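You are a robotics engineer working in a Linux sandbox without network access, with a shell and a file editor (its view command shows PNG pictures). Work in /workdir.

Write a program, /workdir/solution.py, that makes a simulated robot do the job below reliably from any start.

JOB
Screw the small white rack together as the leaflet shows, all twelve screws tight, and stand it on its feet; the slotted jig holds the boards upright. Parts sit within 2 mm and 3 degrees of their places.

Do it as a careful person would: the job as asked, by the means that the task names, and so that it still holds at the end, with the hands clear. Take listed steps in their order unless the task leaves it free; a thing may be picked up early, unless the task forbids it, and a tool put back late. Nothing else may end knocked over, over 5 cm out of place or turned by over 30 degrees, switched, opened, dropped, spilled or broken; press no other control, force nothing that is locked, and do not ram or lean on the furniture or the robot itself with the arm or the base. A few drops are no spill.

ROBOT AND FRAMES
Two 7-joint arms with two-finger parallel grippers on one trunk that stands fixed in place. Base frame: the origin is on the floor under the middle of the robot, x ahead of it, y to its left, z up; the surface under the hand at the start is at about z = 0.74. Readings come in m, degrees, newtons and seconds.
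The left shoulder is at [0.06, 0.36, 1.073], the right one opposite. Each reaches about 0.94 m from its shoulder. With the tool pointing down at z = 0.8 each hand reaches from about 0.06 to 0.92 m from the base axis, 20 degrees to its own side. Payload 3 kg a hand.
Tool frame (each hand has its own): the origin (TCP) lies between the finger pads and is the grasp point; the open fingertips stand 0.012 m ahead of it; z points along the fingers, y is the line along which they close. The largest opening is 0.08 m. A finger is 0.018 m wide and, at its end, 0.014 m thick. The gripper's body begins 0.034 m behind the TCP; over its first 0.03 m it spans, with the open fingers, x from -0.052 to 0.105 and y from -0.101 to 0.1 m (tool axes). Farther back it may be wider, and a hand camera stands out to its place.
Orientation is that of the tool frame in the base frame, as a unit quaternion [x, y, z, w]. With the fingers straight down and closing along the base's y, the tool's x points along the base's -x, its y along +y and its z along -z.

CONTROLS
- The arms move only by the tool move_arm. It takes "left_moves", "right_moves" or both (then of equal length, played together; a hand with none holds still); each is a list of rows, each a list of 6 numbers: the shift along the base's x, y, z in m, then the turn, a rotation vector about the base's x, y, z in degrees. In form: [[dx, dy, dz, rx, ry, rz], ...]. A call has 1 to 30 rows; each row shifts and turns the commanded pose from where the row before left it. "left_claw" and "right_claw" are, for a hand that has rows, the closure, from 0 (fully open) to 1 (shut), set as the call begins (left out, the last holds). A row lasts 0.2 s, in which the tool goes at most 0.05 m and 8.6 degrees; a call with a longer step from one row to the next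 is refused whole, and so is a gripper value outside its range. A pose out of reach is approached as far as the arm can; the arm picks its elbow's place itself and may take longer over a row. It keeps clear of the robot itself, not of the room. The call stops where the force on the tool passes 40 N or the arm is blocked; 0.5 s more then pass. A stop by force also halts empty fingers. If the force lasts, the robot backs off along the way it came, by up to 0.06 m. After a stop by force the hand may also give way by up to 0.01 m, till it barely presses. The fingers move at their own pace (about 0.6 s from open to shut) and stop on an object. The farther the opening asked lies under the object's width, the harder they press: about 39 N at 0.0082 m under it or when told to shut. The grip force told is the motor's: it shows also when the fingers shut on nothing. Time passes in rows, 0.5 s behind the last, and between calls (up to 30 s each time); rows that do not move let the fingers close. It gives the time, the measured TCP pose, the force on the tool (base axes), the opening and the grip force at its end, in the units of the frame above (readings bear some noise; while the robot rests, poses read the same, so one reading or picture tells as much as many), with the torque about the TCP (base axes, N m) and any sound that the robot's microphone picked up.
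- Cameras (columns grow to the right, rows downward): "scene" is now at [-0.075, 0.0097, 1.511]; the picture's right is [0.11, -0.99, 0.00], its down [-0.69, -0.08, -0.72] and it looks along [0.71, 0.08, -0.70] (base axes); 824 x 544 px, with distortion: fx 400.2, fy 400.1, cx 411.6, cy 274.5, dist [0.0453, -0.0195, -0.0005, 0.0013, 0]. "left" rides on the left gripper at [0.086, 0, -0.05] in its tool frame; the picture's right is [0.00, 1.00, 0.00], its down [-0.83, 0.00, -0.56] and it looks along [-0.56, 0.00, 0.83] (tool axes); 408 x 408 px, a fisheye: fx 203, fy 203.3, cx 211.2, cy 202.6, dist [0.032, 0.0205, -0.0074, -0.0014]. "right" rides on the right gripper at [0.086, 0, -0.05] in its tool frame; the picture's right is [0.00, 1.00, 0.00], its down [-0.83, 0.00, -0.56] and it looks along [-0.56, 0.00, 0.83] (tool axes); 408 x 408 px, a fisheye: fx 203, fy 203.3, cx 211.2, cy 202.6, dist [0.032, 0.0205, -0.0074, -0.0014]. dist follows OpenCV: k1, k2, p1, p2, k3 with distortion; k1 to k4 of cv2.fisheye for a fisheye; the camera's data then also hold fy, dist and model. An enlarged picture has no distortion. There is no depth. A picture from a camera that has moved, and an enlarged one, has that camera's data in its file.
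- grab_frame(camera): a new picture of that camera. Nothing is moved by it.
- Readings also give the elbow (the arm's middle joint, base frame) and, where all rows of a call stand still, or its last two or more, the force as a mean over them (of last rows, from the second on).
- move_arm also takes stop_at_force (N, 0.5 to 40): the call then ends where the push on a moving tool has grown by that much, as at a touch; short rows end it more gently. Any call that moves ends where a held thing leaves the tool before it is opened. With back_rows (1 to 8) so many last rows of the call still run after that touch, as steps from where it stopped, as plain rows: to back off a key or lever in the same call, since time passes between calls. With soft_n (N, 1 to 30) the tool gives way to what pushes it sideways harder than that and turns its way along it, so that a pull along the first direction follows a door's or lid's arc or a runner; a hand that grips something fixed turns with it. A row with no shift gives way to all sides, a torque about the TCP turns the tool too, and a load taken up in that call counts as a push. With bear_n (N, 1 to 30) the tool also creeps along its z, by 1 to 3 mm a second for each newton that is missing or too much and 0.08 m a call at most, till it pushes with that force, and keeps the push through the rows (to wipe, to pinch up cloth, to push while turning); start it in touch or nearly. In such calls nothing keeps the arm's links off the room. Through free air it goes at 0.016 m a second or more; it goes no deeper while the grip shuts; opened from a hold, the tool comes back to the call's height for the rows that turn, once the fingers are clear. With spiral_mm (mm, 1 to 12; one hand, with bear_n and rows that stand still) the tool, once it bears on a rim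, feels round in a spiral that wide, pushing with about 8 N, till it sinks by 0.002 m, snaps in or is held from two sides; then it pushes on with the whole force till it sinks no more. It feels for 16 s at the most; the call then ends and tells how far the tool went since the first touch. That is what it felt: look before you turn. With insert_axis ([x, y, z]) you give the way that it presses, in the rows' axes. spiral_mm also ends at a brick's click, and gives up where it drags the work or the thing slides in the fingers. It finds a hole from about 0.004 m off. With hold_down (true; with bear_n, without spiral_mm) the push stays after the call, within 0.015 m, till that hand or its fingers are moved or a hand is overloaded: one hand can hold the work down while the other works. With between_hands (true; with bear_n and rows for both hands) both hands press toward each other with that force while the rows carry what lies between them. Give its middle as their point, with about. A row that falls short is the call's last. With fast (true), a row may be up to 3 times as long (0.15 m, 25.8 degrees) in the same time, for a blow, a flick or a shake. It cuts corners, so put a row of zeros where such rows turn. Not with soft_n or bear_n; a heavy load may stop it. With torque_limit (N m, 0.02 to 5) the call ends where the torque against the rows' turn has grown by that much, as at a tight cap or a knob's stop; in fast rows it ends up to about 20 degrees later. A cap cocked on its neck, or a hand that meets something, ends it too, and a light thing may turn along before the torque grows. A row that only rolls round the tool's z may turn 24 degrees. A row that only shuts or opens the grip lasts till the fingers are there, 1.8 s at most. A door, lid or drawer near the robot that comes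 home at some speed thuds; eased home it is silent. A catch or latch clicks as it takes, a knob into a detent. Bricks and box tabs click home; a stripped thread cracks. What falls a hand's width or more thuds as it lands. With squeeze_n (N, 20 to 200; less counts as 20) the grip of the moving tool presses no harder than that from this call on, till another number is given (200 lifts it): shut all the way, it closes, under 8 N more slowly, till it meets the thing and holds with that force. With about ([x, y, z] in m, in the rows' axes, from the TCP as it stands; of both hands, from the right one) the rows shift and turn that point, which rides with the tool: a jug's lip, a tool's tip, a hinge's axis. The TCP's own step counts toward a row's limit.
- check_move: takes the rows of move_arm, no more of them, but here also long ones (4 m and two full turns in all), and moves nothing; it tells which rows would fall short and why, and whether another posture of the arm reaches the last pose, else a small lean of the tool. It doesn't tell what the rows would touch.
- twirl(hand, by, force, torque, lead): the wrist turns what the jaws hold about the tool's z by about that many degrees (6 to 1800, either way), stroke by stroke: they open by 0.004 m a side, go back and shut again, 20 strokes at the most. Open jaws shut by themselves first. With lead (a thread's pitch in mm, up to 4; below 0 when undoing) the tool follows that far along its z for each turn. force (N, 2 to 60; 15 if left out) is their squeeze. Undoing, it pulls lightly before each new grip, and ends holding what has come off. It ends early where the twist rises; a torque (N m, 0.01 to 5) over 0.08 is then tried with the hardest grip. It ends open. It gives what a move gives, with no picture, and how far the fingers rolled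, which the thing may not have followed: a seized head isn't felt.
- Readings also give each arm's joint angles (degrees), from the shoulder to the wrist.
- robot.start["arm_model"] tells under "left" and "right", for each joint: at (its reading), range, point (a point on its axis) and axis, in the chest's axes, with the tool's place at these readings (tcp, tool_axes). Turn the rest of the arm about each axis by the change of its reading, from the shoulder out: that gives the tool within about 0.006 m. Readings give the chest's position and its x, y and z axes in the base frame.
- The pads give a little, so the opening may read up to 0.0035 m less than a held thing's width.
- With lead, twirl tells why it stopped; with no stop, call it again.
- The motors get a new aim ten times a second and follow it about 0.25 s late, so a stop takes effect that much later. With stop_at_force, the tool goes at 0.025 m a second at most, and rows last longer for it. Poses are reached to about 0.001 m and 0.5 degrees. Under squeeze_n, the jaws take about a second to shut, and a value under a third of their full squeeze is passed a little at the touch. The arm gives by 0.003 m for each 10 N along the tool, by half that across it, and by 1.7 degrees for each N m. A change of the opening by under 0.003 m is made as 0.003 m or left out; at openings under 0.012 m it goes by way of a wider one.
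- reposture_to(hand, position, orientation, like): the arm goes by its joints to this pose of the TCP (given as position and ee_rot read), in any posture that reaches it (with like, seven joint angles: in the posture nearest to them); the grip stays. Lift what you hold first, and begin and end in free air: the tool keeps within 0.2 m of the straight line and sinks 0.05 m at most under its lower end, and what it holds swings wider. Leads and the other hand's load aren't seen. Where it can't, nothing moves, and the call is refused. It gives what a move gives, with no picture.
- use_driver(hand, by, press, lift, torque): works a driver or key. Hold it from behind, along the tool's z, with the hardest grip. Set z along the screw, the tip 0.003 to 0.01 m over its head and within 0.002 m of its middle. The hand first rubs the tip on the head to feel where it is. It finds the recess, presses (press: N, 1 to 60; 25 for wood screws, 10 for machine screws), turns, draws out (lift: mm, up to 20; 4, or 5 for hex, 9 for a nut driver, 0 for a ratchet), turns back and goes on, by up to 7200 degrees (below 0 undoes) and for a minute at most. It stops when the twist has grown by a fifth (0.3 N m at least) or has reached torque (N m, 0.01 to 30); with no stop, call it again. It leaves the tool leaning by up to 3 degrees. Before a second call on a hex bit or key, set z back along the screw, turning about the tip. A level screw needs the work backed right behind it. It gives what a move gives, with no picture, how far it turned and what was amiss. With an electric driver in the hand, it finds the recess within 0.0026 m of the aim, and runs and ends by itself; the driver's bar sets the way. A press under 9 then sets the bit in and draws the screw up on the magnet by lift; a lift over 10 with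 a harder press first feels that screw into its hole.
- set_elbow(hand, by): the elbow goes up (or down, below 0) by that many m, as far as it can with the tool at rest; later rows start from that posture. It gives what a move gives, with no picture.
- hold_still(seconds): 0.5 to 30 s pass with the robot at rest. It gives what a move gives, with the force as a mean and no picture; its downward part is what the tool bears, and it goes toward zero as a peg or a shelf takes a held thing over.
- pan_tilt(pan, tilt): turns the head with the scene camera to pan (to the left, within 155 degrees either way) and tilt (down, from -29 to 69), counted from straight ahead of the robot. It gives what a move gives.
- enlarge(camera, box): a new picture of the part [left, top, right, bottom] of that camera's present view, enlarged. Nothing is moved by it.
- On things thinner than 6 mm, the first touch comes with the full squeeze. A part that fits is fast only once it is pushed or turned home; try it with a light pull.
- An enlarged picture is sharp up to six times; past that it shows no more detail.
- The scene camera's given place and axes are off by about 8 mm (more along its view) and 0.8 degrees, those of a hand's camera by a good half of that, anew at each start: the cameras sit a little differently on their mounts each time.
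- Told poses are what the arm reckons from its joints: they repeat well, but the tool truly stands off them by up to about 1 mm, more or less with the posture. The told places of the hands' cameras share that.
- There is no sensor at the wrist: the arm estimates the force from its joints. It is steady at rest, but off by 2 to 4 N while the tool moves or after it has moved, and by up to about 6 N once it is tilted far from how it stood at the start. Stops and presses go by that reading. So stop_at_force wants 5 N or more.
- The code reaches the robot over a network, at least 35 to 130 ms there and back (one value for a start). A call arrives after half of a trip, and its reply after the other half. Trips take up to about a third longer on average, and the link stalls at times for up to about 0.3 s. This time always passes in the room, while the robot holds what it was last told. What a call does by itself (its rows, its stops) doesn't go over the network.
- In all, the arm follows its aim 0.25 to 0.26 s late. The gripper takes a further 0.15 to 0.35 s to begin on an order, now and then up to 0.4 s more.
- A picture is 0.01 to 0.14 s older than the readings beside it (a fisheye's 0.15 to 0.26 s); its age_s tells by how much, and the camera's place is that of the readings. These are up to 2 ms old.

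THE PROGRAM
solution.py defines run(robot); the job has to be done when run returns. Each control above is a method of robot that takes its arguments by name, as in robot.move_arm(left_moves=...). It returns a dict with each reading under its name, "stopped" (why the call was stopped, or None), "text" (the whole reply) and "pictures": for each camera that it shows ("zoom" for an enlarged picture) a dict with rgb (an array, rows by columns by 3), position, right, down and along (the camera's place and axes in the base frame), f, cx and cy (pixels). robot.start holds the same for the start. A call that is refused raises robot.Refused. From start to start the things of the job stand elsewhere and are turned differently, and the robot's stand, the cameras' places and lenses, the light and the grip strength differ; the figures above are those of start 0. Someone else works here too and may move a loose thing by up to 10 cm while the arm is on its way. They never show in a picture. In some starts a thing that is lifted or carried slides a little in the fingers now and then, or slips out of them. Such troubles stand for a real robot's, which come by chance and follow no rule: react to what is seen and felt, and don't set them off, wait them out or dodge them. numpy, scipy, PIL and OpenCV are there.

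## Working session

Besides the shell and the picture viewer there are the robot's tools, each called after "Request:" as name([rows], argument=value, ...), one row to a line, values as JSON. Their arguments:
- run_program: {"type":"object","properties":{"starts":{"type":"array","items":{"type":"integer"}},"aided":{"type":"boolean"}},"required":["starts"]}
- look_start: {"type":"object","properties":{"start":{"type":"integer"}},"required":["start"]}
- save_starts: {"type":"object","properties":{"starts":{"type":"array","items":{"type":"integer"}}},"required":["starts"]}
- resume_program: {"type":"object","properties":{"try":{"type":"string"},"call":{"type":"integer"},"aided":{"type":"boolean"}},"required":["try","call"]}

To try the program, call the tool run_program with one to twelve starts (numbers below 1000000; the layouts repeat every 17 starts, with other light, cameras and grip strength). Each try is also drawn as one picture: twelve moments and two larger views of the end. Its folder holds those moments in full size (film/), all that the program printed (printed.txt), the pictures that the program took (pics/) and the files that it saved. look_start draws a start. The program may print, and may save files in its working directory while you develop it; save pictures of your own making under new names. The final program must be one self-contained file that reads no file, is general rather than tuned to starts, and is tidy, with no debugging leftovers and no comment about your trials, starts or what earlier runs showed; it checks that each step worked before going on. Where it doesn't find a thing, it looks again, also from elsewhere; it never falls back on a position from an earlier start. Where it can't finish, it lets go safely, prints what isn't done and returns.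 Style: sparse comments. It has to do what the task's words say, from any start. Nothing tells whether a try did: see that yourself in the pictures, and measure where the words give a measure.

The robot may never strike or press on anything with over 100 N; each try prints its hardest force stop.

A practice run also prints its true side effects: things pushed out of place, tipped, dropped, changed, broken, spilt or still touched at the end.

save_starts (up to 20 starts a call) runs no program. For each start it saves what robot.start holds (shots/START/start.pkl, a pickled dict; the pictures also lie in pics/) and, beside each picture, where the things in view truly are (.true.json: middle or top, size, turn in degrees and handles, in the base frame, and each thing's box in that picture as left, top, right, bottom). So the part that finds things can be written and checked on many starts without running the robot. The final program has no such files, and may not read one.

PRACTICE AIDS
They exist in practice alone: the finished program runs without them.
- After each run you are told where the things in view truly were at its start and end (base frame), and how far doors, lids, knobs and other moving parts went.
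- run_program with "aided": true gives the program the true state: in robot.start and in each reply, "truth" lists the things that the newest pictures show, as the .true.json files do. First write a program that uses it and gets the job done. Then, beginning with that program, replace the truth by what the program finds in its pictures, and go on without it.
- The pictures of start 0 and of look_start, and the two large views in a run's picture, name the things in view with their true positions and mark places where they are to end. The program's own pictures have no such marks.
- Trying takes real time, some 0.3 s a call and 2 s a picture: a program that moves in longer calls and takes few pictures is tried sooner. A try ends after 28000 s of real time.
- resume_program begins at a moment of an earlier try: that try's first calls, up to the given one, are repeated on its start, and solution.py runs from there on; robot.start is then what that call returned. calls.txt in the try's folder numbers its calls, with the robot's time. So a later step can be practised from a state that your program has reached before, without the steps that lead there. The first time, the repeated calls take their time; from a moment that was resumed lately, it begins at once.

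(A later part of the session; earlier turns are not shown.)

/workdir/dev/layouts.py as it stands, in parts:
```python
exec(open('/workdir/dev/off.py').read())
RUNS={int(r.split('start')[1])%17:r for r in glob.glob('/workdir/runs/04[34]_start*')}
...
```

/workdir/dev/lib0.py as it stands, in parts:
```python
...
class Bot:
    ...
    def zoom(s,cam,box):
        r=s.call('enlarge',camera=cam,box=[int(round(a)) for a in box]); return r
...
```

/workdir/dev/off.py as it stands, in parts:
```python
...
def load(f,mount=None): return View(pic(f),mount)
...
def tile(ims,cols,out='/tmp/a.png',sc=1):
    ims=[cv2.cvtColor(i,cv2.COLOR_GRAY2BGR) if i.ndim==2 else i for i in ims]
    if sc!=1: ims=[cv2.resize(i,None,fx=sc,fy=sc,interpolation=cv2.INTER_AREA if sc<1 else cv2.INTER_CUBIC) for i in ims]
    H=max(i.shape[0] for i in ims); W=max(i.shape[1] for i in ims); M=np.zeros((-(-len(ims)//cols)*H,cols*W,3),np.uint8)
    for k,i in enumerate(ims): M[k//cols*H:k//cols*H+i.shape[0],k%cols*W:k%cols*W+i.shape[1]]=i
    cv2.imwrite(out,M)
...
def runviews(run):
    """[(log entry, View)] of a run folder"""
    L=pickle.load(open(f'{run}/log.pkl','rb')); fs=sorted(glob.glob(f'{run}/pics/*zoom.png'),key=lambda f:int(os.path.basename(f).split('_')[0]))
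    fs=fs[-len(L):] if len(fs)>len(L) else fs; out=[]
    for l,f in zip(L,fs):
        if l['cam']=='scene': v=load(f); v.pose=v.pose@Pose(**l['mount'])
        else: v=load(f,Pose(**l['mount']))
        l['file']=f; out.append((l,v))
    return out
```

Request:
run_program(starts=[51,52,53,54,56,57,58,61,62,64,66,67], aided=true)

```text
start 51: the program ran to its end; ended at 467 s after 357 calls; force stops 1, the hardest at 40 N; side effects: none; picture: runs/049_start51/film.png
truly, at the start (base frame, m): small ladder frame middle [0.645, 0.1, 0.747], turned -90.0 degrees; small shelf board middle [0.732, 0.559, 0.795], turned 3.0 degrees; small shelf board middle [0.735, 0.509, 0.795], turned 3.0 degrees; small shelf board middle [0.738, 0.459, 0.795], turned 3.0 degrees; small ladder frame middle [0.725, 0.346, 0.765], turned 174.0 degrees; electric cross screwdriver middle [0.822, -0.156, 0.901], turned -90.0 degrees; cross screwdriver middle [0.824, -0.245, 0.843], turned -90.0 degrees; way bar (green end pushed in: it drives in; red: o middle [0.817, -0.156, 0.85], slid to 0.005 (shut -0.005, open 0.005); screw holder middle [0.73, -0.2, 0.775], turned -90.0 degrees; slotted jig middle [0.81, 0.103, 0.76], turned -85.0 degrees
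truly, at the end (base frame, m): small ladder frame middle [0.724, 0.346, 0.779], turned -6.0 degrees; small shelf board middle [0.732, 0.559, 0.795], turned 3.0 degrees; small shelf board middle [0.735, 0.509, 0.795], turned 3.0 degrees; small shelf board middle [0.738, 0.459, 0.795], turned 3.0 degrees; small ladder frame middle [0.725, 0.346, 0.765], turned 174.0 degrees; black screw middle [0.624, -0.192, 0.77], turned 65.0 degrees; black screw middle [0.624, -0.253, 0.77], turned 64.0 degrees; black screw middle [0.667, -0.19, 0.77], turned -77.0 degrees; black screw middle [0.665, -0.251, 0.77], turned 77.0 degrees; slotted jig middle [0.622, 0.098, 0.76], turned -85.0 degrees; desk fan speed dial middle [0.3, -0.695, 0.997], turned to 0.0 degrees (shut 0.0, open 120.0); way bar (green end pushed in: it drives in; red: o middle [0.817, -0.156, 0.85], slid to 0.005 (shut -0.005, open 0.005); screw holder middle [0.73, -0.2, 0.775], turned -90.0 degrees; desk fan middle [0.3, -0.765, 1.149], turned -180.0 degrees; desk fan vanes middle [0.3, -0.723, 1.215], turned to 0.0 degrees (shut 0.0, open 180.0); electric cross screwdriver middle [0.822, -0.156, 0.901], turned -90.0 degrees
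truly, parts that move: way bar (green end pushed in: it drives in; red: o slides from -5 (shut) to 5 (open) mm: 5 at the start, 5 to 5 on the way, 5 at the end; desk fan speed dial turns from 0 (shut) to 120 (open) degrees: 0 at the start, 0 to 0 on the way, 0 at the end; electric cross screwdriver shaft turns from 0 (shut) to 360 (open) degrees: -0.1 at the start, -0.1 to -0.1 on the way, -0.1 at the end; desk fan vanes turns from 0 (shut) to 180 (open) degrees: 0 at the start, 0 to 0 on the way, 0 at the end
Traceback (most recent call last):
  File "solution.py", line 2358, in guarded
    try: f()
         ~^^
  File "solution.py", line 2373, in go
    j.persist(step,tries=tries)
    ~~~~~~~~~^^^^^^^^^^^^^^^^^^
  File "solution.py", line 1141, in persist
    return step(*arguments)
  File "solution.py", line 1396, in fetch_jig
    raise Trouble('the jig does not slide')
<run_path>.Trouble: the jig does not slide

start 52: the program ran to its end; ended at 1115 s after 852 calls; force stops 0; side effects: none; picture: runs/049_start52/film.png
truly, at the start (base frame, m): small ladder frame middle [0.645, 0.0, 0.747], turned -90.0 degrees; small shelf board middle [0.75, 0.464, 0.795], turned -4.0 degrees; small shelf board middle [0.746, 0.415, 0.795], turned -4.0 degrees; small shelf board middle [0.743, 0.365, 0.795], turned -4.0 degrees; small ladder frame middle [0.735, 0.258, 0.765], turned -4.0 degrees; screw holder middle [0.73, -0.3, 0.775], turned -90.0 degrees; cross screwdriver middle [0.824, -0.345, 0.843], turned -90.0 degrees; electric cross screwdriver middle [0.822, -0.256, 0.901], turned -90.0 degrees; way bar (green end pushed in: it drives in; red: o middle [0.817, -0.256, 0.85], slid to 0.005 (shut -0.005, open 0.005); slotted jig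 middle [0.787, 0.015, 0.76], turned -91.0 degrees
truly, at the end (base frame, m): 
truly, parts that move: way bar (green end pushed in: it drives in; red: o slides from -5 (shut) to 5 (open) mm: 5 at the start, 5 to 5 on the way, 5 at the end; desk fan speed dial turns from 0 (shut) to 120 (open) degrees: 0 at the start, 0 to 0 on the way, 0 at the end; electric cross screwdriver shaft turns from 0 (shut) to 360 (open) degrees: -0.1 at the start, -16095.7 to -0.1 on the way, -16095.7 at the end
Traceback (most recent call last):
  File "solution.py", line 1141, in persist
    return step(*arguments)
  File "solution.py", line 2293, in <lambda>
    ('lay the second frame on the boards', lambda: self.lay_frame(self.frames[1]), 4),
                                                   ~~~~~~~~~~~~~~^^^^^^^^^^^^^^^^
  File "solution.py", line 1462, in lay_frame
    self.sight(arm, frame, FROM_ABOVE, FREE)
    ~~~~~~~~~~^^^^^^^^^^^^^^^^^^^^^^^^^^^^^^
  File "solution.py", line 1308, in sight
    raise Trouble(f'cannot find the {thing.shape.name} again')
<run_path>.Trouble: cannot find the second frame again

start 53: the program ran to its end; ended at 1245 s after 720 calls; force stops 0; side effects: dr power is still touched; picture: runs/049_start53/film.png
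truly, at the start (base frame, m): small ladder frame middle [0.695, 0.1, 0.747], turned -90.0 degrees; small shelf board middle [0.804, 0.564, 0.795], turned -6.0 degrees; small shelf board middle [0.799, 0.514, 0.795], turned -6.0 degrees; small shelf board middle [0.793, 0.464, 0.795], turned -6.0 degrees; small ladder frame middle [0.782, 0.358, 0.765], turned -6.0 degrees; electric cross screwdriver middle [0.872, -0.156, 0.901], turned -90.0 degrees; way bar (green end pushed in: it drives in; red: o middle [0.867, -0.156, 0.85], slid to 0.005 (shut -0.005, open 0.005); cross screwdriver middle [0.874, -0.245, 0.843], turned -90.0 degrees; slotted jig middle [0.851, 0.105, 0.76], turned -87.0 degrees; screw holder middle [0.78, -0.2, 0.775], turned -90.0 degrees; shelf board insert middle [0.79, 0.44, 0.755], turned -96.0 degrees
truly, at the end (base frame, m): small ladder frame middle [0.783, 0.358, 0.779], turned -6.0 degrees; small shelf board middle [0.804, 0.564, 0.795], turned -6.0 degrees; small shelf board middle [0.799, 0.514, 0.795], turned -6.0 degrees; small shelf board middle [0.793, 0.464, 0.795], turned -6.0 degrees; small ladder frame middle [0.782, 0.358, 0.765], turned -6.0 degrees; black screw middle [0.932, -0.06, 0.743], turned 64.0 degrees; electric cross screwdriver middle [0.912, -0.059, 0.926], turned -90.0 degrees; way bar (green end pushed in: it drives in; red: o middle [0.909, -0.059, 0.875], slid to 0.005 (shut -0.005, open 0.005); electric cross screwdriver shaft middle [0.915, -0.059, 0.822], turned to -26.8 degrees (shut 0.0, open 360.0); cross screwdriver middle [0.875, -0.245, 0.843], turned -90.0 degrees; screw holder middle [0.78, -0.2, 0.775], turned -90.0 degrees; rack leaflet middle [1.107, 0.198, 0.873], turned -96.0 degrees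; slotted jig middle [0.672, 0.096, 0.76], turned -86.0 degrees
truly, parts that move: way bar (green end pushed in: it drives in; red: o slides from -5 (shut) to 5 (open) mm: 5 at the start, 5 to 5 on the way, 5 at the end; desk fan speed dial turns from 0 (shut) to 120 (open) degrees: 0 at the start, 0 to 0 on the way, 0 at the end; top white chest drawer slides from 0 (shut) to 343 (open) mm: 0 at the start, 0 to 0 on the way, 0 at the end; electric cross screwdriver shaft turns from 0 (shut) to 360 (open) degrees: -0.1 at the start, -26.8 to -0.1 on the way, -26.8 at the end
Traceback (most recent call last):
  File "solution.py", line 1306, in sight
    if self.take_stance(arm, thing.pose.p, stance, width) and self.fit(thing, views := self.glance(arm, thing), free):
       ~~~~~~~~~~~~~~~~^^^^^^^^^^^^^^^^^^^^^^^^^^^^^^^^^^
  File "solution.py", line 1065, in take_stance
    self.travel(arm, pose, width, 0.02, rest=2)
    ~~~~~~~~~~~^^^^^^^^^^^^^^^^^^^^^^^^^^^^^^^^
  File "solution.py", line 1047, in travel
    self.swing(arm, goal)
    ~~~~~~~~~~^^^^^^^^^^^
  File "solution.py", line 1041, in swing
    raise Trouble(f'no clear way for the {arm.side} hand')
<run_path>.Trouble: no clear way for the right hand

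start 54: the program ran to its end; ended at 1916 s after 1388 calls; force stops 0; side effects: none; picture: runs/049_start54/film.png
truly, at the start (base frame, m): small ladder frame middle [0.645, -0.05, 0.747], turned -90.0 degrees; small shelf board middle [0.717, 0.403, 0.795], turned 0.0 degrees; small shelf board middle [0.717, 0.353, 0.795], turned 0.0 degrees; small shelf board middle [0.717, 0.303, 0.795], turned 0.0 degrees; small ladder frame middle [0.716, 0.196, 0.765], turned 0.0 degrees; black screw middle [0.61, -0.232, 0.743], turned -180.0 degrees; black screw middle [0.75, -0.271, 0.75], turned 155.0 degrees; black screw middle [0.713, -0.234, 0.743], turned 173.0 degrees; black screw middle [0.77, -0.349, 0.751], turned -167.0 degrees; black screw middle [0.764, -0.321, 0.751], turned 106.0 degrees; shelf board insert middle [0.717, 0.278, 0.755], turned -90.0 degrees; slotted jig middle [0.797, -0.038, 0.76], turned -90.0 degrees; electric cross screwdriver middle [0.822, -0.306, 0.901], turned -90.0 degrees; cross screwdriver middle [0.824, -0.395, 0.843], turned -90.0 degrees; way bar (green end pushed in: it drives in; red: o middle [0.817, -0.306, 0.85], slid to 0.005 (shut -0.005, open 0.005); screw holder middle [0.73, -0.35, 0.775], turned -90.0 degrees
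truly, at the end (base frame, m): small ladder frame middle [0.623, -0.147, 0.895], turned 89.0 degrees; small shelf board middle [0.624, -0.055, 0.975], turned 90.0 degrees; small shelf board middle [0.623, -0.055, 0.875], turned 90.0 degrees; small shelf board middle [0.624, -0.055, 0.775], turned 90.0 degrees; small ladder frame middle [0.624, 0.037, 0.895], turned 93.0 degrees; black screw middle [0.652, -0.139, 0.975], turned 180.0 degrees; black screw middle [0.596, -0.139, 0.775], turned -180.0 degrees; black screw middle [0.652, -0.139, 0.775], turned 180.0 degrees; black screw middle [0.596, -0.139, 0.975], turned 180.0 degrees; black screw middle [0.651, -0.139, 0.875], turned 178.0 degrees
truly, parts that move: way bar (green end pushed in: it drives in; red: o slides from -5 (shut) to 5 (open) mm: 5 at the start, 5 to 5 on the way, 5 at the end; electric cross screwdriver shaft turns from 0 (shut) to 360 (open) degrees: -0.1 at the start, -40640.6 to -0.1 on the way, -40640.6 at the end
DONE

start 56: the program ran to its end; ended at 1778 s after 1346 calls; force stops 0; side effects: dr power is still touched; picture: runs/049_start56/film.png
truly, at the start (base frame, m): small ladder frame middle [0.695, 0.05, 0.747], turned -90.0 degrees; small shelf board middle [0.782, 0.514, 0.795], turned -2.0 degrees; small shelf board middle [0.78, 0.464, 0.795], turned -2.0 degrees; small shelf board middle [0.778, 0.414, 0.795], turned -2.0 degrees; small ladder frame middle [0.774, 0.307, 0.765], turned -2.0 degrees; black screw middle [0.665, -0.132, 0.743], turned -178.0 degrees; electric cross screwdriver middle [0.872, -0.206, 0.901], turned -90.0 degrees; shelf board insert middle [0.777, 0.389, 0.755], turned -92.0 degrees; way bar (green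 end pushed in: it drives in; red: o middle [0.867, -0.206, 0.85], slid to 0.005 (shut -0.005, open 0.005); cross screwdriver middle [0.874, -0.295, 0.843], turned -90.0 degrees; screw holder middle [0.78, -0.25, 0.775], turned -90.0 degrees; electric cross screwdriver shaft middle [0.873, -0.205, 0.797], turned to -0.1 degrees (shut 0.0, open 360.0)
truly, at the end (base frame, m): 
truly, parts that move: way bar (green end pushed in: it drives in; red: o slides from -5 (shut) to 5 (open) mm: 5 at the start, 5 to 5 on the way, 5 at the end; electric cross screwdriver shaft turns from 0 (shut) to 360 (open) degrees: -0.1 at the start, -26264 to -0.1 on the way, -26264 at the end; desk fan speed dial turns from 0 (shut) to 120 (open) degrees: 0 at the start, 0 to 0 on the way, 0 at the end
Traceback (most recent call last):
  File "solution.py", line 2156, in screw_frame
    self.persist(self.drive, index)
    ~~~~~~~~~~~~^^^^^^^^^^^^^^^^^^^
  File "solution.py", line 1141, in persist
    return step(*arguments)
  File "solution.py", line 2133, in drive
    self.seat_bit(head)
    ~~~~~~~~~~~~~^^^^^^
  File "solution.py", line 2094, in seat_bit
    raise Trouble('the bit does not find the recess')
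<run_path>.Trouble: the bit does not find the recess

start 57: the program ran to its end; ended at 729 s after 479 calls; force stops 3, the hardest at 224 N; side effects: dr shelf1 is still touched; dr shelf2 is still touched; picture: runs/049_start57/film.png
truly, at the start (base frame, m): small ladder frame middle [0.672, 0.048, 0.747], turned -90.0 degrees; small shelf board middle [0.767, 0.519, 0.795], turned 4.0 degrees; small shelf board middle [0.771, 0.47, 0.795], turned 4.0 degrees; small shelf board middle [0.774, 0.42, 0.795], turned 4.0 degrees; small ladder frame middle [0.781, 0.313, 0.765], turned 4.0 degrees; electric cross screwdriver middle [0.872, -0.206, 0.901], turned -90.0 degrees; cross screwdriver middle [0.874, -0.295, 0.843], turned -90.0 degrees; screw holder middle [0.78, -0.25, 0.775], turned -90.0 degrees; slotted jig middle [0.851, 0.052, 0.76], turned -86.0 degrees
truly, at the end (base frame, m): small ladder frame middle [0.781, 0.312, 0.779], turned 4.0 degrees; small shelf board middle [0.689, 0.15, 0.895], turned -132.0 degrees; small shelf board middle [0.668, 0.05, 0.822], turned 4.0 degrees; small shelf board middle [0.702, -0.047, 0.833], turned 20.0 degrees; small ladder frame middle [0.781, 0.313, 0.765], turned 4.0 degrees; slotted jig middle [0.694, 0.052, 0.76], turned -86.0 degrees; desk fan speed dial middle [0.35, -0.745, 0.997], turned to 0.0 degrees (shut 0.0, open 120.0); shelf board insert middle [0.775, 0.395, 0.755], turned -86.0 degrees; desk fan vanes middle [0.35, -0.773, 1.215], turned to 0.0 degrees (shut 0.0, open 180.0); desk fan middle [0.35, -0.815, 1.149], turned -180.0 degrees; electric cross screwdriver middle [0.873, -0.21, 0.901], turned -89.0 degrees; electric cross screwdriver shaft middle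 [0.874, -0.208, 0.797], turned to -0.1 degrees (shut 0.0, open 360.0)
truly, parts that move: desk fan speed dial turns from 0 (shut) to 120 (open) degrees: 0 at the start, 0 to 0 on the way, 0 at the end; way bar (green end pushed in: it drives in; red: o slides from -5 (shut) to 5 (open) mm: 5 at the start, 5 to 5 on the way, 5 at the end; electric cross screwdriver shaft turns from 0 (shut) to 360 (open) degrees: -0.1 at the start, -0.1 to -0.1 on the way, -0.1 at the end; desk fan vanes turns from 0 (shut) to 180 (open) degrees: 0 at the start, 0 to 0 on the way, 0 at the end
Traceback (most recent call last):
  File "solution.py", line 1141, in persist
    return step(*arguments)
  File "solution.py", line 1411, in insert_board
    self.travel(arm, arm.carrying(self.in_slot(slot)) + Z * (SLOT_DEPTH + 0.008), rest=2)
    ~~~~~~~~~~~^^^^^^^^^^^^^^^^^^^^^^^^^^^^^^^^^^^^^^^^^^^^^^^^^^^^^^^^^^^^^^^^^^^^^^^^^^
  File "solution.py", line 1048, in travel
    arm.move(*way or [goal], width=width, **options)
    ~~~~~~~~^^^^^^^^^^^^^^^^^^^^^^^^^^^^^^^^^^^^^^^^
  File "solution.py", line 387, in move
    raise Bump(stopped)
<run_path>.Bump: stopped in row 3 (left hand): the force on the tool passed its limit at 68 N (the readings are from after the stop); the commanded pose is now the measured one

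start 58: the program ran to its end; ended at 312 s after 216 calls; force stops 0; side effects: none; picture: runs/049_start58/film.png
truly, at the start (base frame, m): small ladder frame middle [0.722, 0.014, 0.747], turned 79.0 degrees; small shelf board middle [0.842, 0.465, 0.795], turned -2.0 degrees; small shelf board middle [0.84, 0.415, 0.795], turned -2.0 degrees; small shelf board middle [0.838, 0.365, 0.795], turned -2.0 degrees; small ladder frame middle [0.876, 0.261, 0.765], turned -177.0 degrees; electric cross screwdriver middle [0.922, -0.256, 0.901], turned -90.0 degrees; screw holder middle [0.83, -0.3, 0.775], turned -90.0 degrees; cross screwdriver middle [0.924, -0.345, 0.843], turned -90.0 degrees; way bar (green end pushed in: it drives in; red: o middle [0.917, -0.256, 0.85], slid to 0.005 (shut -0.005, open 0.005)
truly, at the end (base frame, m): small ladder frame middle [0.876, 0.261, 0.779], turned 3.0 degrees; small shelf board middle [0.842, 0.465, 0.795], turned -2.0 degrees; small shelf board middle [0.84, 0.415, 0.795], turned -2.0 degrees; small shelf board middle [0.838, 0.365, 0.795], turned -2.0 degrees; small ladder frame middle [0.876, 0.261, 0.765], turned -177.0 degrees; black screw middle [0.765, -0.319, 0.77], turned 78.0 degrees; black screw middle [0.725, -0.291, 0.77], turned -66.0 degrees; black screw middle [0.868, -0.235, 0.751], turned 137.0 degrees; black screw middle [0.767, -0.285, 0.77], turned -70.0 degrees; black screw middle [0.839, -0.376, 0.751], turned -166.0 degrees; black screw middle [0.769, -0.349, 0.77], turned -69.0 degrees; black screw middle [0.852, -0.41, 0.743], turned -169.0 degrees; slotted jig middle [0.89, 0.005, 0.76], turned -89.0 degrees; electric cross screwdriver middle [0.923, -0.254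, 0.901], turned -91.0 degrees; way bar (green end pushed in: it drives in; red: o middle [0.919, -0.254, 0.85], slid to 0.005 (shut -0.005, open 0.005); rack leaflet middle [1.103, -0.098, 0.873], turned -86.0 degrees
truly, parts that move: way bar (green end pushed in: it drives in; red: o slides from -5 (shut) to 5 (open) mm: 5 at the start, 5 to 5 on the way, 5 at the end; desk fan speed dial turns from 0 (shut) to 120 (open) degrees: 0 at the start, 0 to 0 on the way, 0 at the end; electric cross screwdriver shaft turns from 0 (shut) to 360 (open) degrees: -0.1 at the start, -0.1 to -0.1 on the way, -0.1 at the end
Traceback (most recent call last):
  File "solution.py", line 1141, in persist
    return step(*arguments)
  File "solution.py", line 1389, in fetch_jig
    self.travel(arm, jig.pose @ grip + Z * 0.025)
    ~~~~~~~~~~~^^^^^^^^^^^^^^^^^^^^^^^^^^^^^^^^^^
  File "solution.py", line 1047, in travel
    self.swing(arm, goal)
    ~~~~~~~~~~^^^^^^^^^^^
  File "solution.py", line 1041, in swing
    raise Trouble(f'no clear way for the {arm.side} hand')
<run_path>.Trouble: no clear way for the left hand

start 61: the program ran to its end; ended at 1620 s after 1173 calls; force stops 0; side effects: none; picture: runs/049_start61/film.png
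truly, at the start (base frame, m): small ladder frame middle [0.645, 0.0, 0.747], turned -90.0 degrees; small shelf board middle [0.712, 0.47, 0.795], turned 0.0 degrees; small shelf board middle [0.712, 0.42, 0.795], turned 0.0 degrees; small shelf board middle [0.712, 0.37, 0.795], turned 0.0 degrees; small ladder frame middle [0.713, 0.263, 0.765], turned 0.0 degrees; electric cross screwdriver middle [0.822, -0.256, 0.901], turned -90.0 degrees; cross screwdriver middle [0.824, -0.345, 0.843], turned -90.0 degrees; way bar (green end pushed in: it drives in; red: o middle [0.817, -0.256, 0.85], slid to 0.005 (shut -0.005, open 0.005); screw holder middle [0.73, -0.3, 0.775], turned -90.0 degrees; shelf board insert middle [0.712, 0.345, 0.755], turned -90.0 degrees
truly, at the end (base frame, m): small ladder frame middle [0.62, -0.086, 0.895], turned 90.0 degrees; small shelf board middle [0.621, 0.006, 0.975], turned 90.0 degrees; small shelf board middle [0.621, 0.006, 0.875], turned 90.0 degrees; small shelf board middle [0.621, 0.006, 0.775], turned 90.0 degrees; small ladder frame middle [0.622, 0.098, 0.895], turned 55.0 degrees; desk fan speed dial middle [0.3, -0.795, 0.997], turned to 0.0 degrees (shut 0.0, open 120.0); desk fan middle [0.3, -0.865, 1.149], turned -180.0 degrees
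truly, parts that move: way bar (green end pushed in: it drives in; red: o slides from -5 (shut) to 5 (open) mm: 5 at the start, 5 to 5 on the way, 5 at the end; electric cross screwdriver shaft turns from 0 (shut) to 360 (open) degrees: -0.1 at the start, -32284 to -0.1 on the way, -32284 at the end; desk fan speed dial turns from 0 (shut) to 120 (open) degrees: 0 at the start, 0 to 0 on the way, 0 at the end
DONE

start 62: the program ran to its end; ended at 639 s after 418 calls; force stops 1, the hardest at 50 N; side effects: dr shelf1 is still touched; picture: runs/049_start62/film.png
truly, at the start (base frame, m): small ladder frame middle [0.695, 0.0, 0.747], turned -90.0 degrees; small shelf board middle [0.793, 0.453, 0.795], turned -2.0 degrees; small shelf board middle [0.791, 0.403, 0.795], turned -2.0 degrees; small shelf board middle [0.79, 0.353, 0.795], turned -2.0 degrees; small ladder frame middle [0.752, 0.241, 0.764], turned 10.0 degrees; black screw middle [0.637, -0.194, 0.743], turned -97.0 degrees; electric cross screwdriver middle [0.872, -0.256, 0.901], turned -90.0 degrees; screw holder middle [0.78, -0.3, 0.775], turned -90.0 degrees; cross screwdriver middle [0.874, -0.345, 0.843], turned -90.0 degrees; way bar (green end pushed in: it drives in; red: o middle [0.867, -0.256, 0.85], slid to 0.005 (shut -0.005, open 0.005)
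truly, at the end (base frame, m): small ladder frame middle [0.752, 0.24, 0.778], turned 10.0 degrees; small shelf board middle [0.423, 0.518, 1.024], turned 0.0 degrees; small shelf board middle [0.67, -0.007, 0.822], turned -1.0 degrees; small shelf board middle [0.696, -0.107, 0.833], turned 41.0 degrees; small ladder frame middle [0.752, 0.241, 0.764], turned 10.0 degrees; black screw middle [0.801, -0.369, 0.751], turned -170.0 degrees; black screw middle [0.675, -0.365, 0.77], turned 54.0 degrees; black screw middle [0.726, -0.356, 0.77], turned -89.0 degrees; black screw middle [0.71, -0.236, 0.763], turned -91.0 degrees; black screw middle [0.717, -0.378, 0.77], turned 140.0 degrees; black screw middle [0.686, -0.288, 0.77], turned 82.0 degrees; black screw middle [0.761, -0.287, 0.77], turned -118.0 degrees; black screw middle [0.72, -0.285, 0.77], turned 95.0 degrees; black screw middle [0.715, -0.326, 0.77], turned 56.0 degrees; black screw middle [0.821, -0.337, 0.751], turned 64.0 degrees; desk fan middle [0.35, -0.865, 1.149], turned -180.0 degrees
truly, parts that move: way bar (green end pushed in: it drives in; red: o slides from -5 (shut) to 5 (open) mm: 5 at the start, 5 to 5 on the way, 5 at the end; electric cross screwdriver shaft turns from 0 (shut) to 360 (open) degrees: -0.1 at the start, -0.1 to -0.1 on the way, -0.1 at the end
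Traceback (most recent call last):
  File "solution.py", line 1047, in travel
    self.swing(arm, goal)
    ~~~~~~~~~~^^^^^^^^^^^
  File "solution.py", line 1039, in swing
    arm.reposture(down, last)
    ~~~~~~~~~~~~~^^^^^^^^^^^^
  File "solution.py", line 419, in reposture
    reply = self.bench.call('reposture_to', hand=self.side, position=(pose.p - self.offset).tolist(),
  File "solution.py", line 952, in call
    raise Trouble(f'{name} was refused: {refusal}') from None
<run_path>.Trouble: reposture_to was refused: it found no way there; nothing moved

start 64: the program ran to its end; ended at 432 s after 323 calls; force stops 0; side effects: none; picture: runs/049_start64/film.png
truly, at the start (base frame, m): small ladder frame middle [0.695, 0.0, 0.747], turned -90.0 degrees; small shelf board middle [0.793, 0.463, 0.795], turned -1.0 degrees; small shelf board middle [0.792, 0.413, 0.795], turned -1.0 degrees; small shelf board middle [0.79, 0.363, 0.795], turned -1.0 degrees; small ladder frame middle [0.788, 0.256, 0.765], turned -1.0 degrees; electric cross screwdriver middle [0.872, -0.256, 0.901], turned -90.0 degrees; cross screwdriver middle [0.874, -0.345, 0.843], turned -90.0 degrees; screw holder middle [0.78, -0.3, 0.775], turned -90.0 degrees
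truly, at the end (base frame, m): small ladder frame middle [0.788, 0.256, 0.779], turned -2.0 degrees; small shelf board middle [0.793, 0.463, 0.795], turned -1.0 degrees; small shelf board middle [0.792, 0.413, 0.795], turned -1.0 degrees; small shelf board middle [0.79, 0.363, 0.795], turned -1.0 degrees; small ladder frame middle [0.788, 0.256, 0.765], turned -1.0 degrees; shelf board insert middle [0.79, 0.338, 0.755], turned -91.0 degrees; desk fan speed dial middle [0.35, -0.795, 0.997], turned to 0.0 degrees (shut 0.0, open 120.0); desk fan middle [0.35, -0.865, 1.149], turned -180.0 degrees
truly, parts that move: desk fan speed dial turns from 0 (shut) to 120 (open) degrees: 0 at the start, 0 to 0 on the way, 0 at the end; way bar (green end pushed in: it drives in; red: o slides from -5 (shut) to 5 (open) mm: 5 at the start, 5 to 5 on the way, 5 at the end; electric cross screwdriver shaft turns from 0 (shut) to 360 (open) degrees: -0.1 at the start, -0.1 to -0.1 on the way, -0.1 at the end
Traceback (most recent call last):
  File "solution.py", line 1434, in stand_boards
    self.persist(self.insert_board, board, slot)
    ~~~~~~~~~~~~^^^^^^^^^^^^^^^^^^^^^^^^^^^^^^^^
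  File "solution.py", line 1141, in persist
    return step(*arguments)
  File "solution.py", line 1408, in insert_board
    self.sight(arm, board, FROM_ABOVE, FLAT)
    ~~~~~~~~~~^^^^^^^^^^^^^^^^^^^^^^^^^^^^^^
  File "solution.py", line 1308, in sight
    raise Trouble(f'cannot find the {thing.shape.name} again')
<run_path>.Trouble: cannot find the board again

start 66: the program ran to its end; ended at 1076 s after 810 calls; force stops 0; side effects: dr power is still touched; picture: runs/049_start66/film.png
truly, at the start (base frame, m): small ladder frame middle [0.645, 0.0, 0.747], turned -90.0 degrees; small shelf board middle [0.718, 0.454, 0.795], turned 2.0 degrees; small shelf board middle [0.72, 0.404, 0.795], turned 2.0 degrees; small shelf board middle [0.722, 0.354, 0.795], turned 2.0 degrees; small ladder frame middle [0.727, 0.247, 0.765], turned 2.0 degrees; electric cross screwdriver middle [0.822, -0.256, 0.901], turned -90.0 degrees; way bar (green end pushed in: it drives in; red: o middle [0.817, -0.256, 0.85], slid to 0.005 (shut -0.005, open 0.005); screw holder middle [0.73, -0.3, 0.775], turned -90.0 degrees; cross screwdriver middle [0.824, -0.345, 0.843], turned -90.0 degrees; shelf board insert middle [0.723, 0.329, 0.755], turned -88.0 degrees; slotted jig middle [0.8, -0.028, 0.76], turned -88.0 degrees
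truly, at the end (base frame, m): small ladder frame middle [0.619, 0.018, 0.925], turned 92.0 degrees; small shelf board middle [0.616, 0.098, 0.833], turned 92.0 degrees; small shelf board middle [0.619, -0.002, 0.833], turned 94.0 degrees; small shelf board middle [0.622, -0.102, 0.833], turned -87.0 degrees; small ladder frame middle [0.727, 0.247, 0.765], turned 2.0 degrees; black screw middle [0.751, -0.347, 0.751], turned 108.0 degrees; black screw middle [0.65, -0.101, 0.93], turned -21.0 degrees; black screw middle [0.723, -0.417, 0.743], turned -17.0 degrees; black screw middle [0.644, 0.099, 0.93], turned 90.0 degrees; black screw middle [0.666, -0.415, 0.743], turned 146.0 degrees; black screw middle [0.595, -0.103, 0.93], turned 6.0 degrees; black screw middle [0.647, -0.001, 0.93], turned 14.0 degrees; black screw middle [0.792, -0.2, 0.743], turned 44.0 degrees; black screw middle [0.588, 0.097, 0.93], turned 43.0 degrees; black screw middle [0.591, -0.003, 0.93], turned 72.0 degrees; black screw middle [0.772, -0.4, 0.743], turned -137.0 degrees
truly, parts that move: way bar (green end pushed in: it drives in; red: o slides from -5 (shut) to 5 (open) mm: 5 at the start, 5 to 5 on the way, 5 at the end; electric cross screwdriver shaft turns from 0 (shut) to 360 (open) degrees: -0.1 at the start, -17572.6 to -0.1 on the way, -17572.6 at the end
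Traceback (most recent call last):
  File "solution.py", line 2156, in screw_frame
    self.persist(self.drive, index)
    ~~~~~~~~~~~~^^^^^^^^^^^^^^^^^^^
  File "solution.py", line 1141, in persist
    return step(*arguments)
  File "solution.py", line 2133, in drive
    self.seat_bit(head)
    ~~~~~~~~~~~~~^^^^^^
  File "solution.py", line 2094, in seat_bit
    raise Trouble('the bit does not find the recess')
<run_path>.Trouble: the bit does not find the recess

start 67: the program ran to its end; ended at 1565 s after 841 calls; force stops 1, the hardest at 40 N; side effects: dr wood6 is still touched; picture: runs/049_start67/film.png
truly, at the start (base frame, m): small ladder frame middle [0.597, -0.078, 0.747], turned -92.0 degrees; small shelf board middle [0.736, 0.413, 0.795], turned -2.0 degrees; small shelf board middle [0.734, 0.363, 0.795], turned -2.0 degrees; small shelf board middle [0.733, 0.313, 0.795], turned -2.0 degrees; small ladder frame middle [0.75, 0.189, 0.765], turned 171.0 degrees; black screw middle [0.591, -0.468, 0.743], turned 136.0 degrees; black screw middle [0.614, -0.327, 0.763], turned -90.0 degrees; black screw middle [0.775, -0.454, 0.743], turned -35.0 degrees; black screw middle [0.753, -0.357, 0.751], turned -16.0 degrees; slotted jig middle [0.782, -0.052, 0.76], turned -93.0 degrees; shelf board insert middle [0.732, 0.288, 0.755], turned -92.0 degrees; electric cross screwdriver middle [0.822, -0.306, 0.901], turned -90.0 degrees; screw holder middle [0.73, -0.35, 0.775], turned -90.0 degrees; cross screwdriver middle [0.824, -0.395, 0.843], turned -90.0 degrees; way bar (green end pushed in: it drives in; red: o middle [0.817, -0.306, 0.85], slid to 0.005 (shut -0.005, open 0.005); electric cross screwdriver shaft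 middle [0.823, -0.305, 0.797], turned to -0.1 degrees (shut 0.0, open 360.0)
truly, at the end (base frame, m): small ladder frame middle [0.749, 0.19, 0.779], turned -9.0 degrees; small shelf board middle [0.736, 0.413, 0.795], turned -2.0 degrees; small shelf board middle [0.734, 0.363, 0.795], turned -2.0 degrees; small shelf board middle [0.733, 0.313, 0.795], turned -2.0 degrees; small ladder frame middle [0.75, 0.189, 0.765], turned 171.0 degrees; black screw middle [0.591, -0.468, 0.743], turned 136.0 degrees; black screw middle [0.616, -0.327, 0.763], turned -90.0 degrees; black screw middle [0.775, -0.454, 0.743], turned -35.0 degrees; black screw middle [0.833, -0.308, 0.927], turned 65.0 degrees; black screw middle [0.769, -0.314, 0.751], turned 87.0 degrees; black screw middle [0.743, -0.304, 0.751], turned -158.0 degrees; black screw middle [0.677, -0.336, 0.77], turned -83.0 degrees; black screw middle [0.74, -0.412, 0.751], turned 72.0 degrees; cross screwdriver middle [0.824, -0.395, 0.843], turned -90.0 degrees; screw holder middle [0.73, -0.35, 0.775], turned -90.0 degrees; electric cross screwdriver middle [0.935, -0.2, 0.761], turned -92.0 degrees
truly, parts that move: way bar (green end pushed in: it drives in; red: o slides from -5 (shut) to 5 (open) mm: 5 at the start, 5 to 5 on the way, 5 at the end; electric cross screwdriver shaft turns from 0 (shut) to 360 (open) degrees: -0.1 at the start, -0.1 to -0.1 on the way, -0.1 at the end
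Traceback (most recent call last):
  File "solution.py", line 1853, in rake
    self.persist(self.take_driver)
    ~~~~~~~~~~~~^^^^^^^^^^^^^^^^^^
  File "solution.py", line 1141, in persist
    return step(*arguments)
  File "solution.py", line 1508, in take_driver
    arm.take(driver, 0.042, squeeze_n=200)
    ~~~~~~~~^^^^^^^^^^^^^^^^^^^^^^^^^^^^^^
  File "solution.py", line 360, in take
    raise Trouble(f'the fingers missed the {thing.shape.name} (opening {self.width * 1000:.1f} mm)')
<run_path>.Trouble: the fingers missed the driver (opening 5.9 mm)
```

```bash
cd /workdir; for s in 51 58 64; do echo "== $s"; tail -n 9 runs/049_start$s/notes.txt | cut -c1-150; done; grep -n "force" runs/049_start51/notes.txt | cut -c1-120 | head -3; for s in 57 62; do echo "== $s"; sed -n '/STEP 6/,$p' runs/049_start$s/notes.txt | cut -c1-130 | head -n 26; done
```

```text
== 51
 400.5 #303 edges jig 184 0.41 [0.6219 0.0966 0.7802] [0.   0.   5.63]
 408.9 #310 edges jig 184 0.41 [0.6216 0.0971 0.7802] [0.   0.   5.49]
 417.2 #317 edges jig 197 0.44 [0.6209 0.0972 0.7802] [0.  0.  5.4]
 425.6 #324 edges jig 203 0.45 [0.6211 0.0973 0.7802] [0.   0.   5.35]
 432.3 #329 the jig does not slide; trying again
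 434.1 #331 edges jig 201 0.45 [0.6206 0.0977 0.7802] [0.  0.  5.2]
 442.7 #338 edges jig 208 0.46 [0.62   0.097  0.7802] [0.   0.   5.15]
 451.4 #345 edges jig 202 0.45 [0.62   0.0971 0.7802] [0.   0.   5.09]
 459.7 #352 edges jig 195 0.43 [0.6196 0.0974 0.7802] [0.   0.   5.01]
== 58
 302.5 #208 CK 4
 302.5 #208 STEP 4 fetch the jig cpu 36 wall 23:49:17
 307.6 #210 edges jig 281 0.63 [0.8905 0.0034 0.7801] [0.   0.   0.75]
 307.6 #210 no clear way for the left hand; trying again
 309.0 #212 edges jig 259 0.58 [0.8902 0.0032 0.7801] [0.   0.   0.74]
 309.0 #212 no clear way for the left hand; trying again
 310.4 #214 edges jig 257 0.57 [0.8902 0.0031 0.7801] [0.   0.   0.73]
 310.4 #214 no clear way for the left hand; trying again
 311.8 #216 edges jig 258 0.57 [0.8902 0.003  0.7801] [0.   0.   0.73]
== 64
 422.8 #314 edges board 47 0.34 [0.7327 0.4275 0.8393] [ 0.   0.  -1.7]
 425.1 #317 edges board 64 0.39 [0.7387 0.4321 0.8393] [ 0.    0.   -1.95]
 425.1 #317 edges board 69 0.34 [0.7314 0.3397 0.8393] [0.  0.  0.2]
 425.1 #317 edges board 66 0.32 [0.7133 0.3864 0.8393] [ 0.    0.   -0.89]
 428.3 #319 edges board 49 0.35 [0.7326 0.4276 0.8393] [ 0.    0.   -1.62]
 429.9 #321 edges board 36 0.26 [0.7422 0.4127 0.8393] [ 0.    0.   -0.71]
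 429.9 #321 edges board 26 0.13 [0.7771 0.4581 0.8393] [ 0.    0.   -0.04]
 429.9 #321 edges board 49 0.24 [0.7016 0.3391 0.8393] [ 0.    0.   -0.82]
 431.9 #323 edges board 53 0.38 [0.7334 0.4275 0.8393] [ 0.    0.   -1.67]
== 57
 571.1 #377 STEP 6 stand the boards in the jig cpu 141 wall 23:59:15
 573.7 #379 edges board 133 0.98 [0.774  0.4211 0.796 ] [0.   0.   3.62]
 575.4 #381 edges board 128 0.94 [0.7746 0.4203 0.796 ] [0.   0.   3.45]
 586.8 #389 edges jig 170 0.71 [0.6749 0.0554 0.7805] [0.  0.  5.1]
 586.8 #391 edges board 145 0.73 [ 0.6848 -0.0443  0.8679] [ 124.52    4.74 -124.98]
 591.6 #396 left [-0.0002  0.0001 -0.004 ]
 599.9 #402 edges board 130 0.96 [0.7712 0.4703 0.796 ] [0.   0.   3.59]
 601.5 #404 edges board 120 0.88 [0.7716 0.4705 0.796 ] [0.   0.   3.53]
 612.9 #412 edges jig 102 0.53 [0.6749 0.0563 0.7805] [0.   0.   5.03]
 612.9 #414 edges board 145 0.72 [0.6746 0.0564 0.8716] [ 123.11    4.71 -125.54]
 617.0 #419 left [ 0.001  -0.001   0.0269]
 624.2 #420 spiral [-0.0122 -0.0057  0.0046]
 626.2 #422 edges jig 67 0.42 [0.6749 0.0561 0.7805] [0.   0.   5.19]
 626.2 #424 edges board 97 0.52 [0.6693 0.0524 0.8774] [ 135.8     8.07 -113.97]
 629.5 #428 left [0.0005 0.0002 0.0228]
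 639.4 #429 spiral [-0.0132 -0.0016 -0.0104]
 647.9 #435 edges board 134 0.99 [0.7684 0.5204 0.796 ] [0.   0.   3.56]
 649.5 #437 edges board 127 0.93 [0.7685 0.5202 0.796 ] [0.   0.   3.59]
 660.1 #443 stopped in row 5 (left hand): the force on the tool passed its limit at 64 N (the readings are from after the stop); t
 666.8 #447 elbow [ 12.9 -34.3 -23.9 150.8 -14.7  61.8  -0.2] [  3.1 -32.5 -14.8 151.1  -8.7  60.7  -5.2] [-13.5268 -31.281    0.9
 671.6 #450 edges jig 144 0.45 [0.6775 0.0513 0.7805] [0.   0.   5.27]
 680.5 #454 edges jig 12 0.16 [0.6779 0.0519 0.7805] [0.   0.   4.97]
 680.5 #454 the jig is not where it was; trying again
 690.1 #459 edges jig 57 0.18 [0.6801 0.0508 0.7805] [0.  0.  5.1]
 691.8 #461 edges jig 109 0.34 [0.6916 0.0504 0.7805] [0.   0.   4.44]
 691.8 #461 edges jig 62 0.2 [ 0.7001 -0.0549  0.7805] [0.  0.  4.8]
== 62
 498.3 #322 STEP 6 stand the boards in the jig cpu 114 wall 23:56:27
 499.4 #323 elbow [  5.9 -30.2 -27.8 146.9 -15.5  61.1 -11. ] [ -3.  -28.3 -19.6 147.1 -10.5  60.1 -15.1] [-24.056  -26.3099   0.0
 502.2 #325 edges board 133 0.98 [0.79   0.3549 0.7958] [ 0.    0.   -2.04]
 504.0 #327 edges board 125 0.92 [0.7903 0.355  0.7958] [ 0.    0.   -2.15]
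 515.3 #335 edges jig 171 0.85 [ 0.6715 -0.0016  0.7803] [0.   0.   0.64]
 515.3 #337 edges board 130 0.95 [ 0.6726 -0.1016  0.8728] [ 126.71    0.35 -127.26]
 520.5 #342 left [ 0.0007 -0.0001 -0.0011]
 529.3 #348 edges board 88 0.65 [0.7917 0.4048 0.7958] [ 0.    0.   -2.12]
 531.0 #350 edges board 127 0.93 [0.7919 0.405  0.7958] [ 0.    0.   -2.13]
 542.5 #358 edges jig 70 0.47 [ 0.6731 -0.0001  0.7803] [0.   0.   0.92]
 542.5 #360 edges board 131 0.87 [ 0.6739 -0.0019  0.8744] [ 126.85    0.74 -127.17]
 546.8 #365 left [ 0.0005 -0.0005  0.0282]
 555.0 #366 spiral [-0.0168 -0.002  -0.0049]
 563.6 #372 edges board 118 0.87 [0.7936 0.455  0.7958] [ 0.    0.   -2.01]
 565.4 #374 edges board 135 0.99 [0.7938 0.4549 0.7958] [ 0.    0.   -2.14]
 577.0 #382 edges jig 23 0.92 [ 0.6717 -0.0048  0.7803] [0.   0.   1.17]
 577.0 #382 the jig is not where it was; trying again
 586.5 #387 edges jig 130 0.4 [ 0.6723 -0.0049  0.7803] [0.   0.   1.22]
 587.6 #388 elbow [ 17.   24.8  15.9 102.1 -15.9  40.6  26.8] [ 17.   24.8  15.9 102.1 -15.9  40.5  26.8] [ 32.6495  23.8262  -1.4
 589.2 #390 edges jig 186 0.54 [ 0.6717 -0.0057  0.7803] [0.   0.   1.27]
 589.2 #390 edges jig 110 0.29 [0.6698 0.0911 0.7803] [0.   0.   1.01]
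 589.2 #390 edges jig 92 0.27 [ 0.6745 -0.104   0.7803] [0.   0.   1.94]
 591.2 #392 edges jig 143 0.44 [ 0.6726 -0.0055  0.7803] [0.   0.   1.32]
 600.3 #396 edges jig 13 0.5 [ 0.668  -0.005   0.7803] [ 0.    0.   -0.23]
 600.3 #396 the jig is not where it was; trying again
 609.8 #401 edges jig 81 0.25 [ 0.6725 -0.0065  0.7803] [0.  0.  0.4]
```

```bash
cd /workdir; cat > /tmp/v.py <<'EOF'
exec(open('/workdir/dev/off.py').read())
run=glob.glob(f'/workdir/runs/{sys.argv[1]}')[0]; ns=list(map(int,sys.argv[2].split(','))); word=sys.argv[3] if len(sys.argv)>3 else None
L=pickle.load(open(f'{run}/log.pkl','rb')); fs=sorted(glob.glob(f'{run}/pics/*zoom.png'),key=lambda f:int(os.path.basename(f).split('_')[0]))[-len(L):]
ims=[]
for l,f in zip(L,fs):
    if l['n'] in ns:
        im=cv2.imread(f); im=cv2.resize(im,(int(400*im.shape[1]/im.shape[0]),400),interpolation=cv2.INTER_AREA); cv2.putText(im,str(l['n']),(5,20),0,0.7,(0,255,255),2); ims.append(im)
        if word: print(l['n'],[(t['centre'],t.get('yaw'),t.get('tilt')) for t in l['truth'] or [] if any(w in t['name'] for w in word.split(',')) and 'size' in t])
tile(ims,3)
EOF
python /tmp/v.py 049_start62 335,358,359,382,387,392 "shelf board,jig" | cut -c1-420
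```

```text
335 [([0.793, 0.453, 0.795], -2.0, 90), ([0.791, 0.403, 0.795], -2.0, 90), ([0.671, -0.102, 0.873], -161.0, 90), ([0.67, -0.003, 0.76], -89.0, 0)]
358 [([0.793, 0.453, 0.795], -2.0, 90), ([0.673, -0.003, 0.875], 27.0, 90), ([0.672, -0.103, 0.833], 93.0, 90), ([0.67, -0.003, 0.76], -89.0, 0), ([0.789, 0.328, 0.755], -92.0, 0)]
359 [([0.793, 0.453, 0.795], -2.0, 90), ([0.673, -0.003, 0.875], 28.0, 90), ([0.672, -0.103, 0.833], 93.0, 90), ([0.67, -0.003, 0.76], -89.0, 0), ([0.789, 0.328, 0.755], -92.0, 0)]
382 [([0.671, 0.099, 0.874], 19.0, 90), ([0.66, -0.007, 0.845], 4.0, 89), ([0.674, -0.106, 0.833], 91.0, 90), ([0.672, -0.005, 0.76], -89.0, 0), ([0.789, 0.328, 0.755], -92.0, 0)]
387 [([0.423, 0.518, 1.024], 0.0, 90), ([0.66, -0.005, 0.845], 1.0, 90), ([0.674, -0.105, 0.833], 64.0, 90), ([0.672, -0.005, 0.76], -89.0, 0)]
392 [([0.423, 0.518, 1.023], 0.0, 90), ([0.66, -0.005, 0.845], 1.0, 90), ([0.674, -0.105, 0.833], 64.0, 90), ([0.672, -0.005, 0.76], -89.0, 0)]
```

View /tmp/a.png

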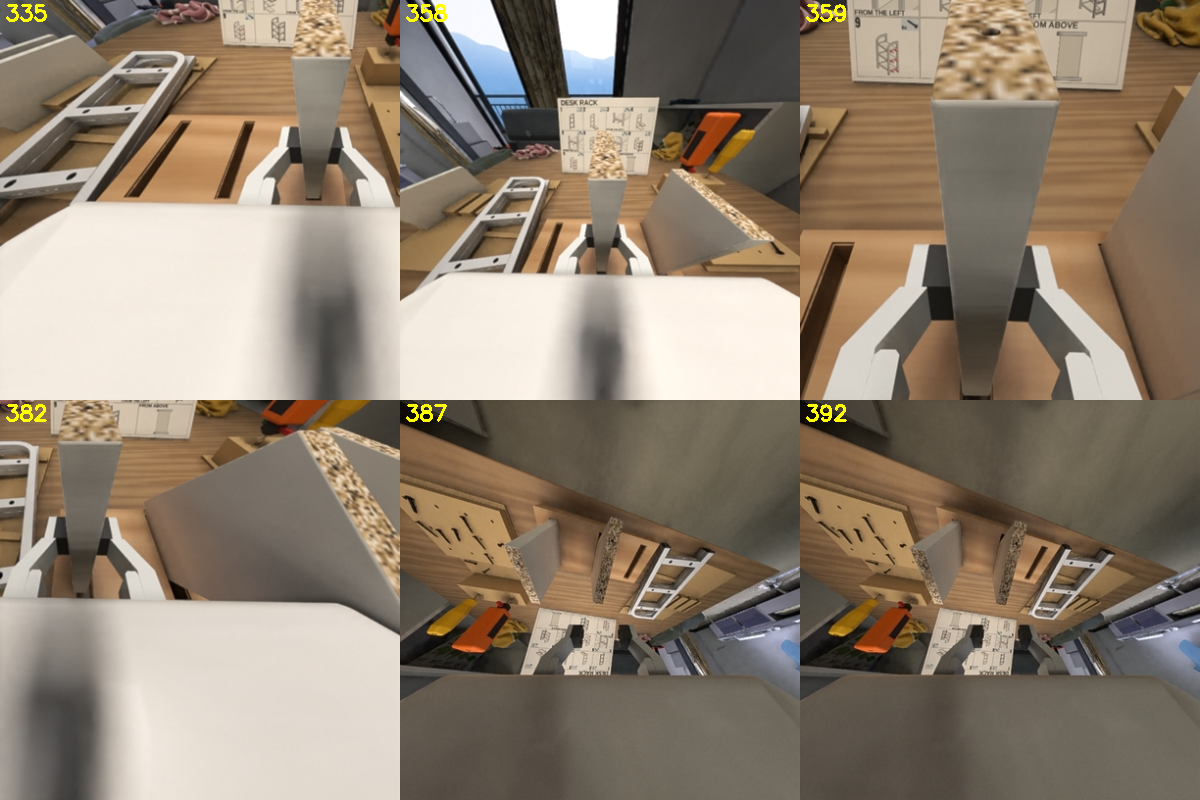

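```bash
cd /workdir; cat > /tmp/e.py <<'EOF'
import re,glob,pickle,numpy as np
for run in sorted(glob.glob('/workdir/runs/049_*')):
    L={l['n']:l for l in pickle.load(open(run+'/log.pkl','rb'))}; s=open(run+'/notes.txt').read()
    if 'STEP 6' not in s: continue
    s=s[s.index('STEP 6'):]; s=s[:s.index('CK 7')] if 'CK 7' in s else s; out=[]
    lines=s.split('\n')
    for a,b,c,d in zip(lines,lines[1:],lines[2:],lines[3:]+['']):
        m=re.match(r'.*#(\d+) edges jig (\d+) (\S+) \[(.*?)\] \[(.*?)\]',a); n=re.match(r'.*#(\d+) edges board (\d+) (\S+) \[(.*?)\]',b)
        if m and n and 'left' in c:
            T=L[int(m[1])]['truth']; J=[t for t in T if 'jig' in t['name']]; p=np.array(m[4].split(),float); q=np.array(n[4].split(),float)
            B=min((t for t in T if t['name']=='small shelf board'),key=lambda t:np.linalg.norm(t['centre']-q))
            if J: out.append(f"J{((p-J[0]['centre'])[:2]*1e3).round(1)} {m[2]}/{m[3]} B{((q-B['centre'])*1e3).round(1)} {'HIT' if float(c.split()[-1][:-1] or c.split()[-2])>0.003 else 'ok'}")
    print(run[-2:],' | '.join(out))
EOF
python /tmp/e.py
```

```text
52 J[ 1.4 -0.7] 158/0.54 B[ 1.8 -1.8 -0.9] HIT | J[ 0.4 -0.7] 113/0.58 B[ 0.9 -0.9 -1.3] ok | J[ 0.2 -0.9] 84/0.79 B[ 1.3 -1.5 -0.9] ok
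54 J[-0.2  1.6] 158/0.78 B[ 0.4  0.  -1.6] ok | J[-0.4  0.9] 111/0.66 B[ 0.5  0.7 -1.8] ok | J[-0.4  1.2] 58/0.82 B[ 0.4  1.  -1.5] ok
56 J[0.4 0.4] 211/0.86 B[ 0.4  1.3 -1.9] ok | J[0.7 2.2] 120/0.63 B[ 1.3  1.8 -1.8] ok | J[0.3 1.8] 104/0.95 B[ 1.5  0.9 -0.7] ok
57 J[-0.1  1.4] 170/0.71 B[ 0.8  1.7 -6.1] ok | J[-0.1  2.3] 102/0.53 B[-0.4  1.4 -2.4] HIT | J[-0.1  2.1] 67/0.42 B[ 5.3  2.4 -9.6] HIT
61 J[ 1.1 -0.1] 184/0.92 B[ 1.9 -1.2  2.6] ok | J[1.4 0.1] 82/0.49 B[ 2.  -1.6 -1.2] HIT | J[ 0.6 -0.1] 60/0.86 B[ 2.1 -1.9  2.2] ok
62 J[1.5 1.4] 171/0.85 B[ 1.6  0.4 -0.2] ok | J[3.1 2.9] 70/0.47 B[ 0.9  1.1 -0.6] HIT
64 
66 J[-1.4  1.1] 165/0.9 B[-0.1  0.5 -1.5] HIT | J[-0.5  1.3] 81/0.54 B[-0.5  0.5 -1.6] HIT | J[-3.1  1.3] 87/0.58 B[-0.1  0.  -1.5] HIT | J[-1.7  1.5] 48/0.84 B[-0.4  0.  -2. ] ok
```

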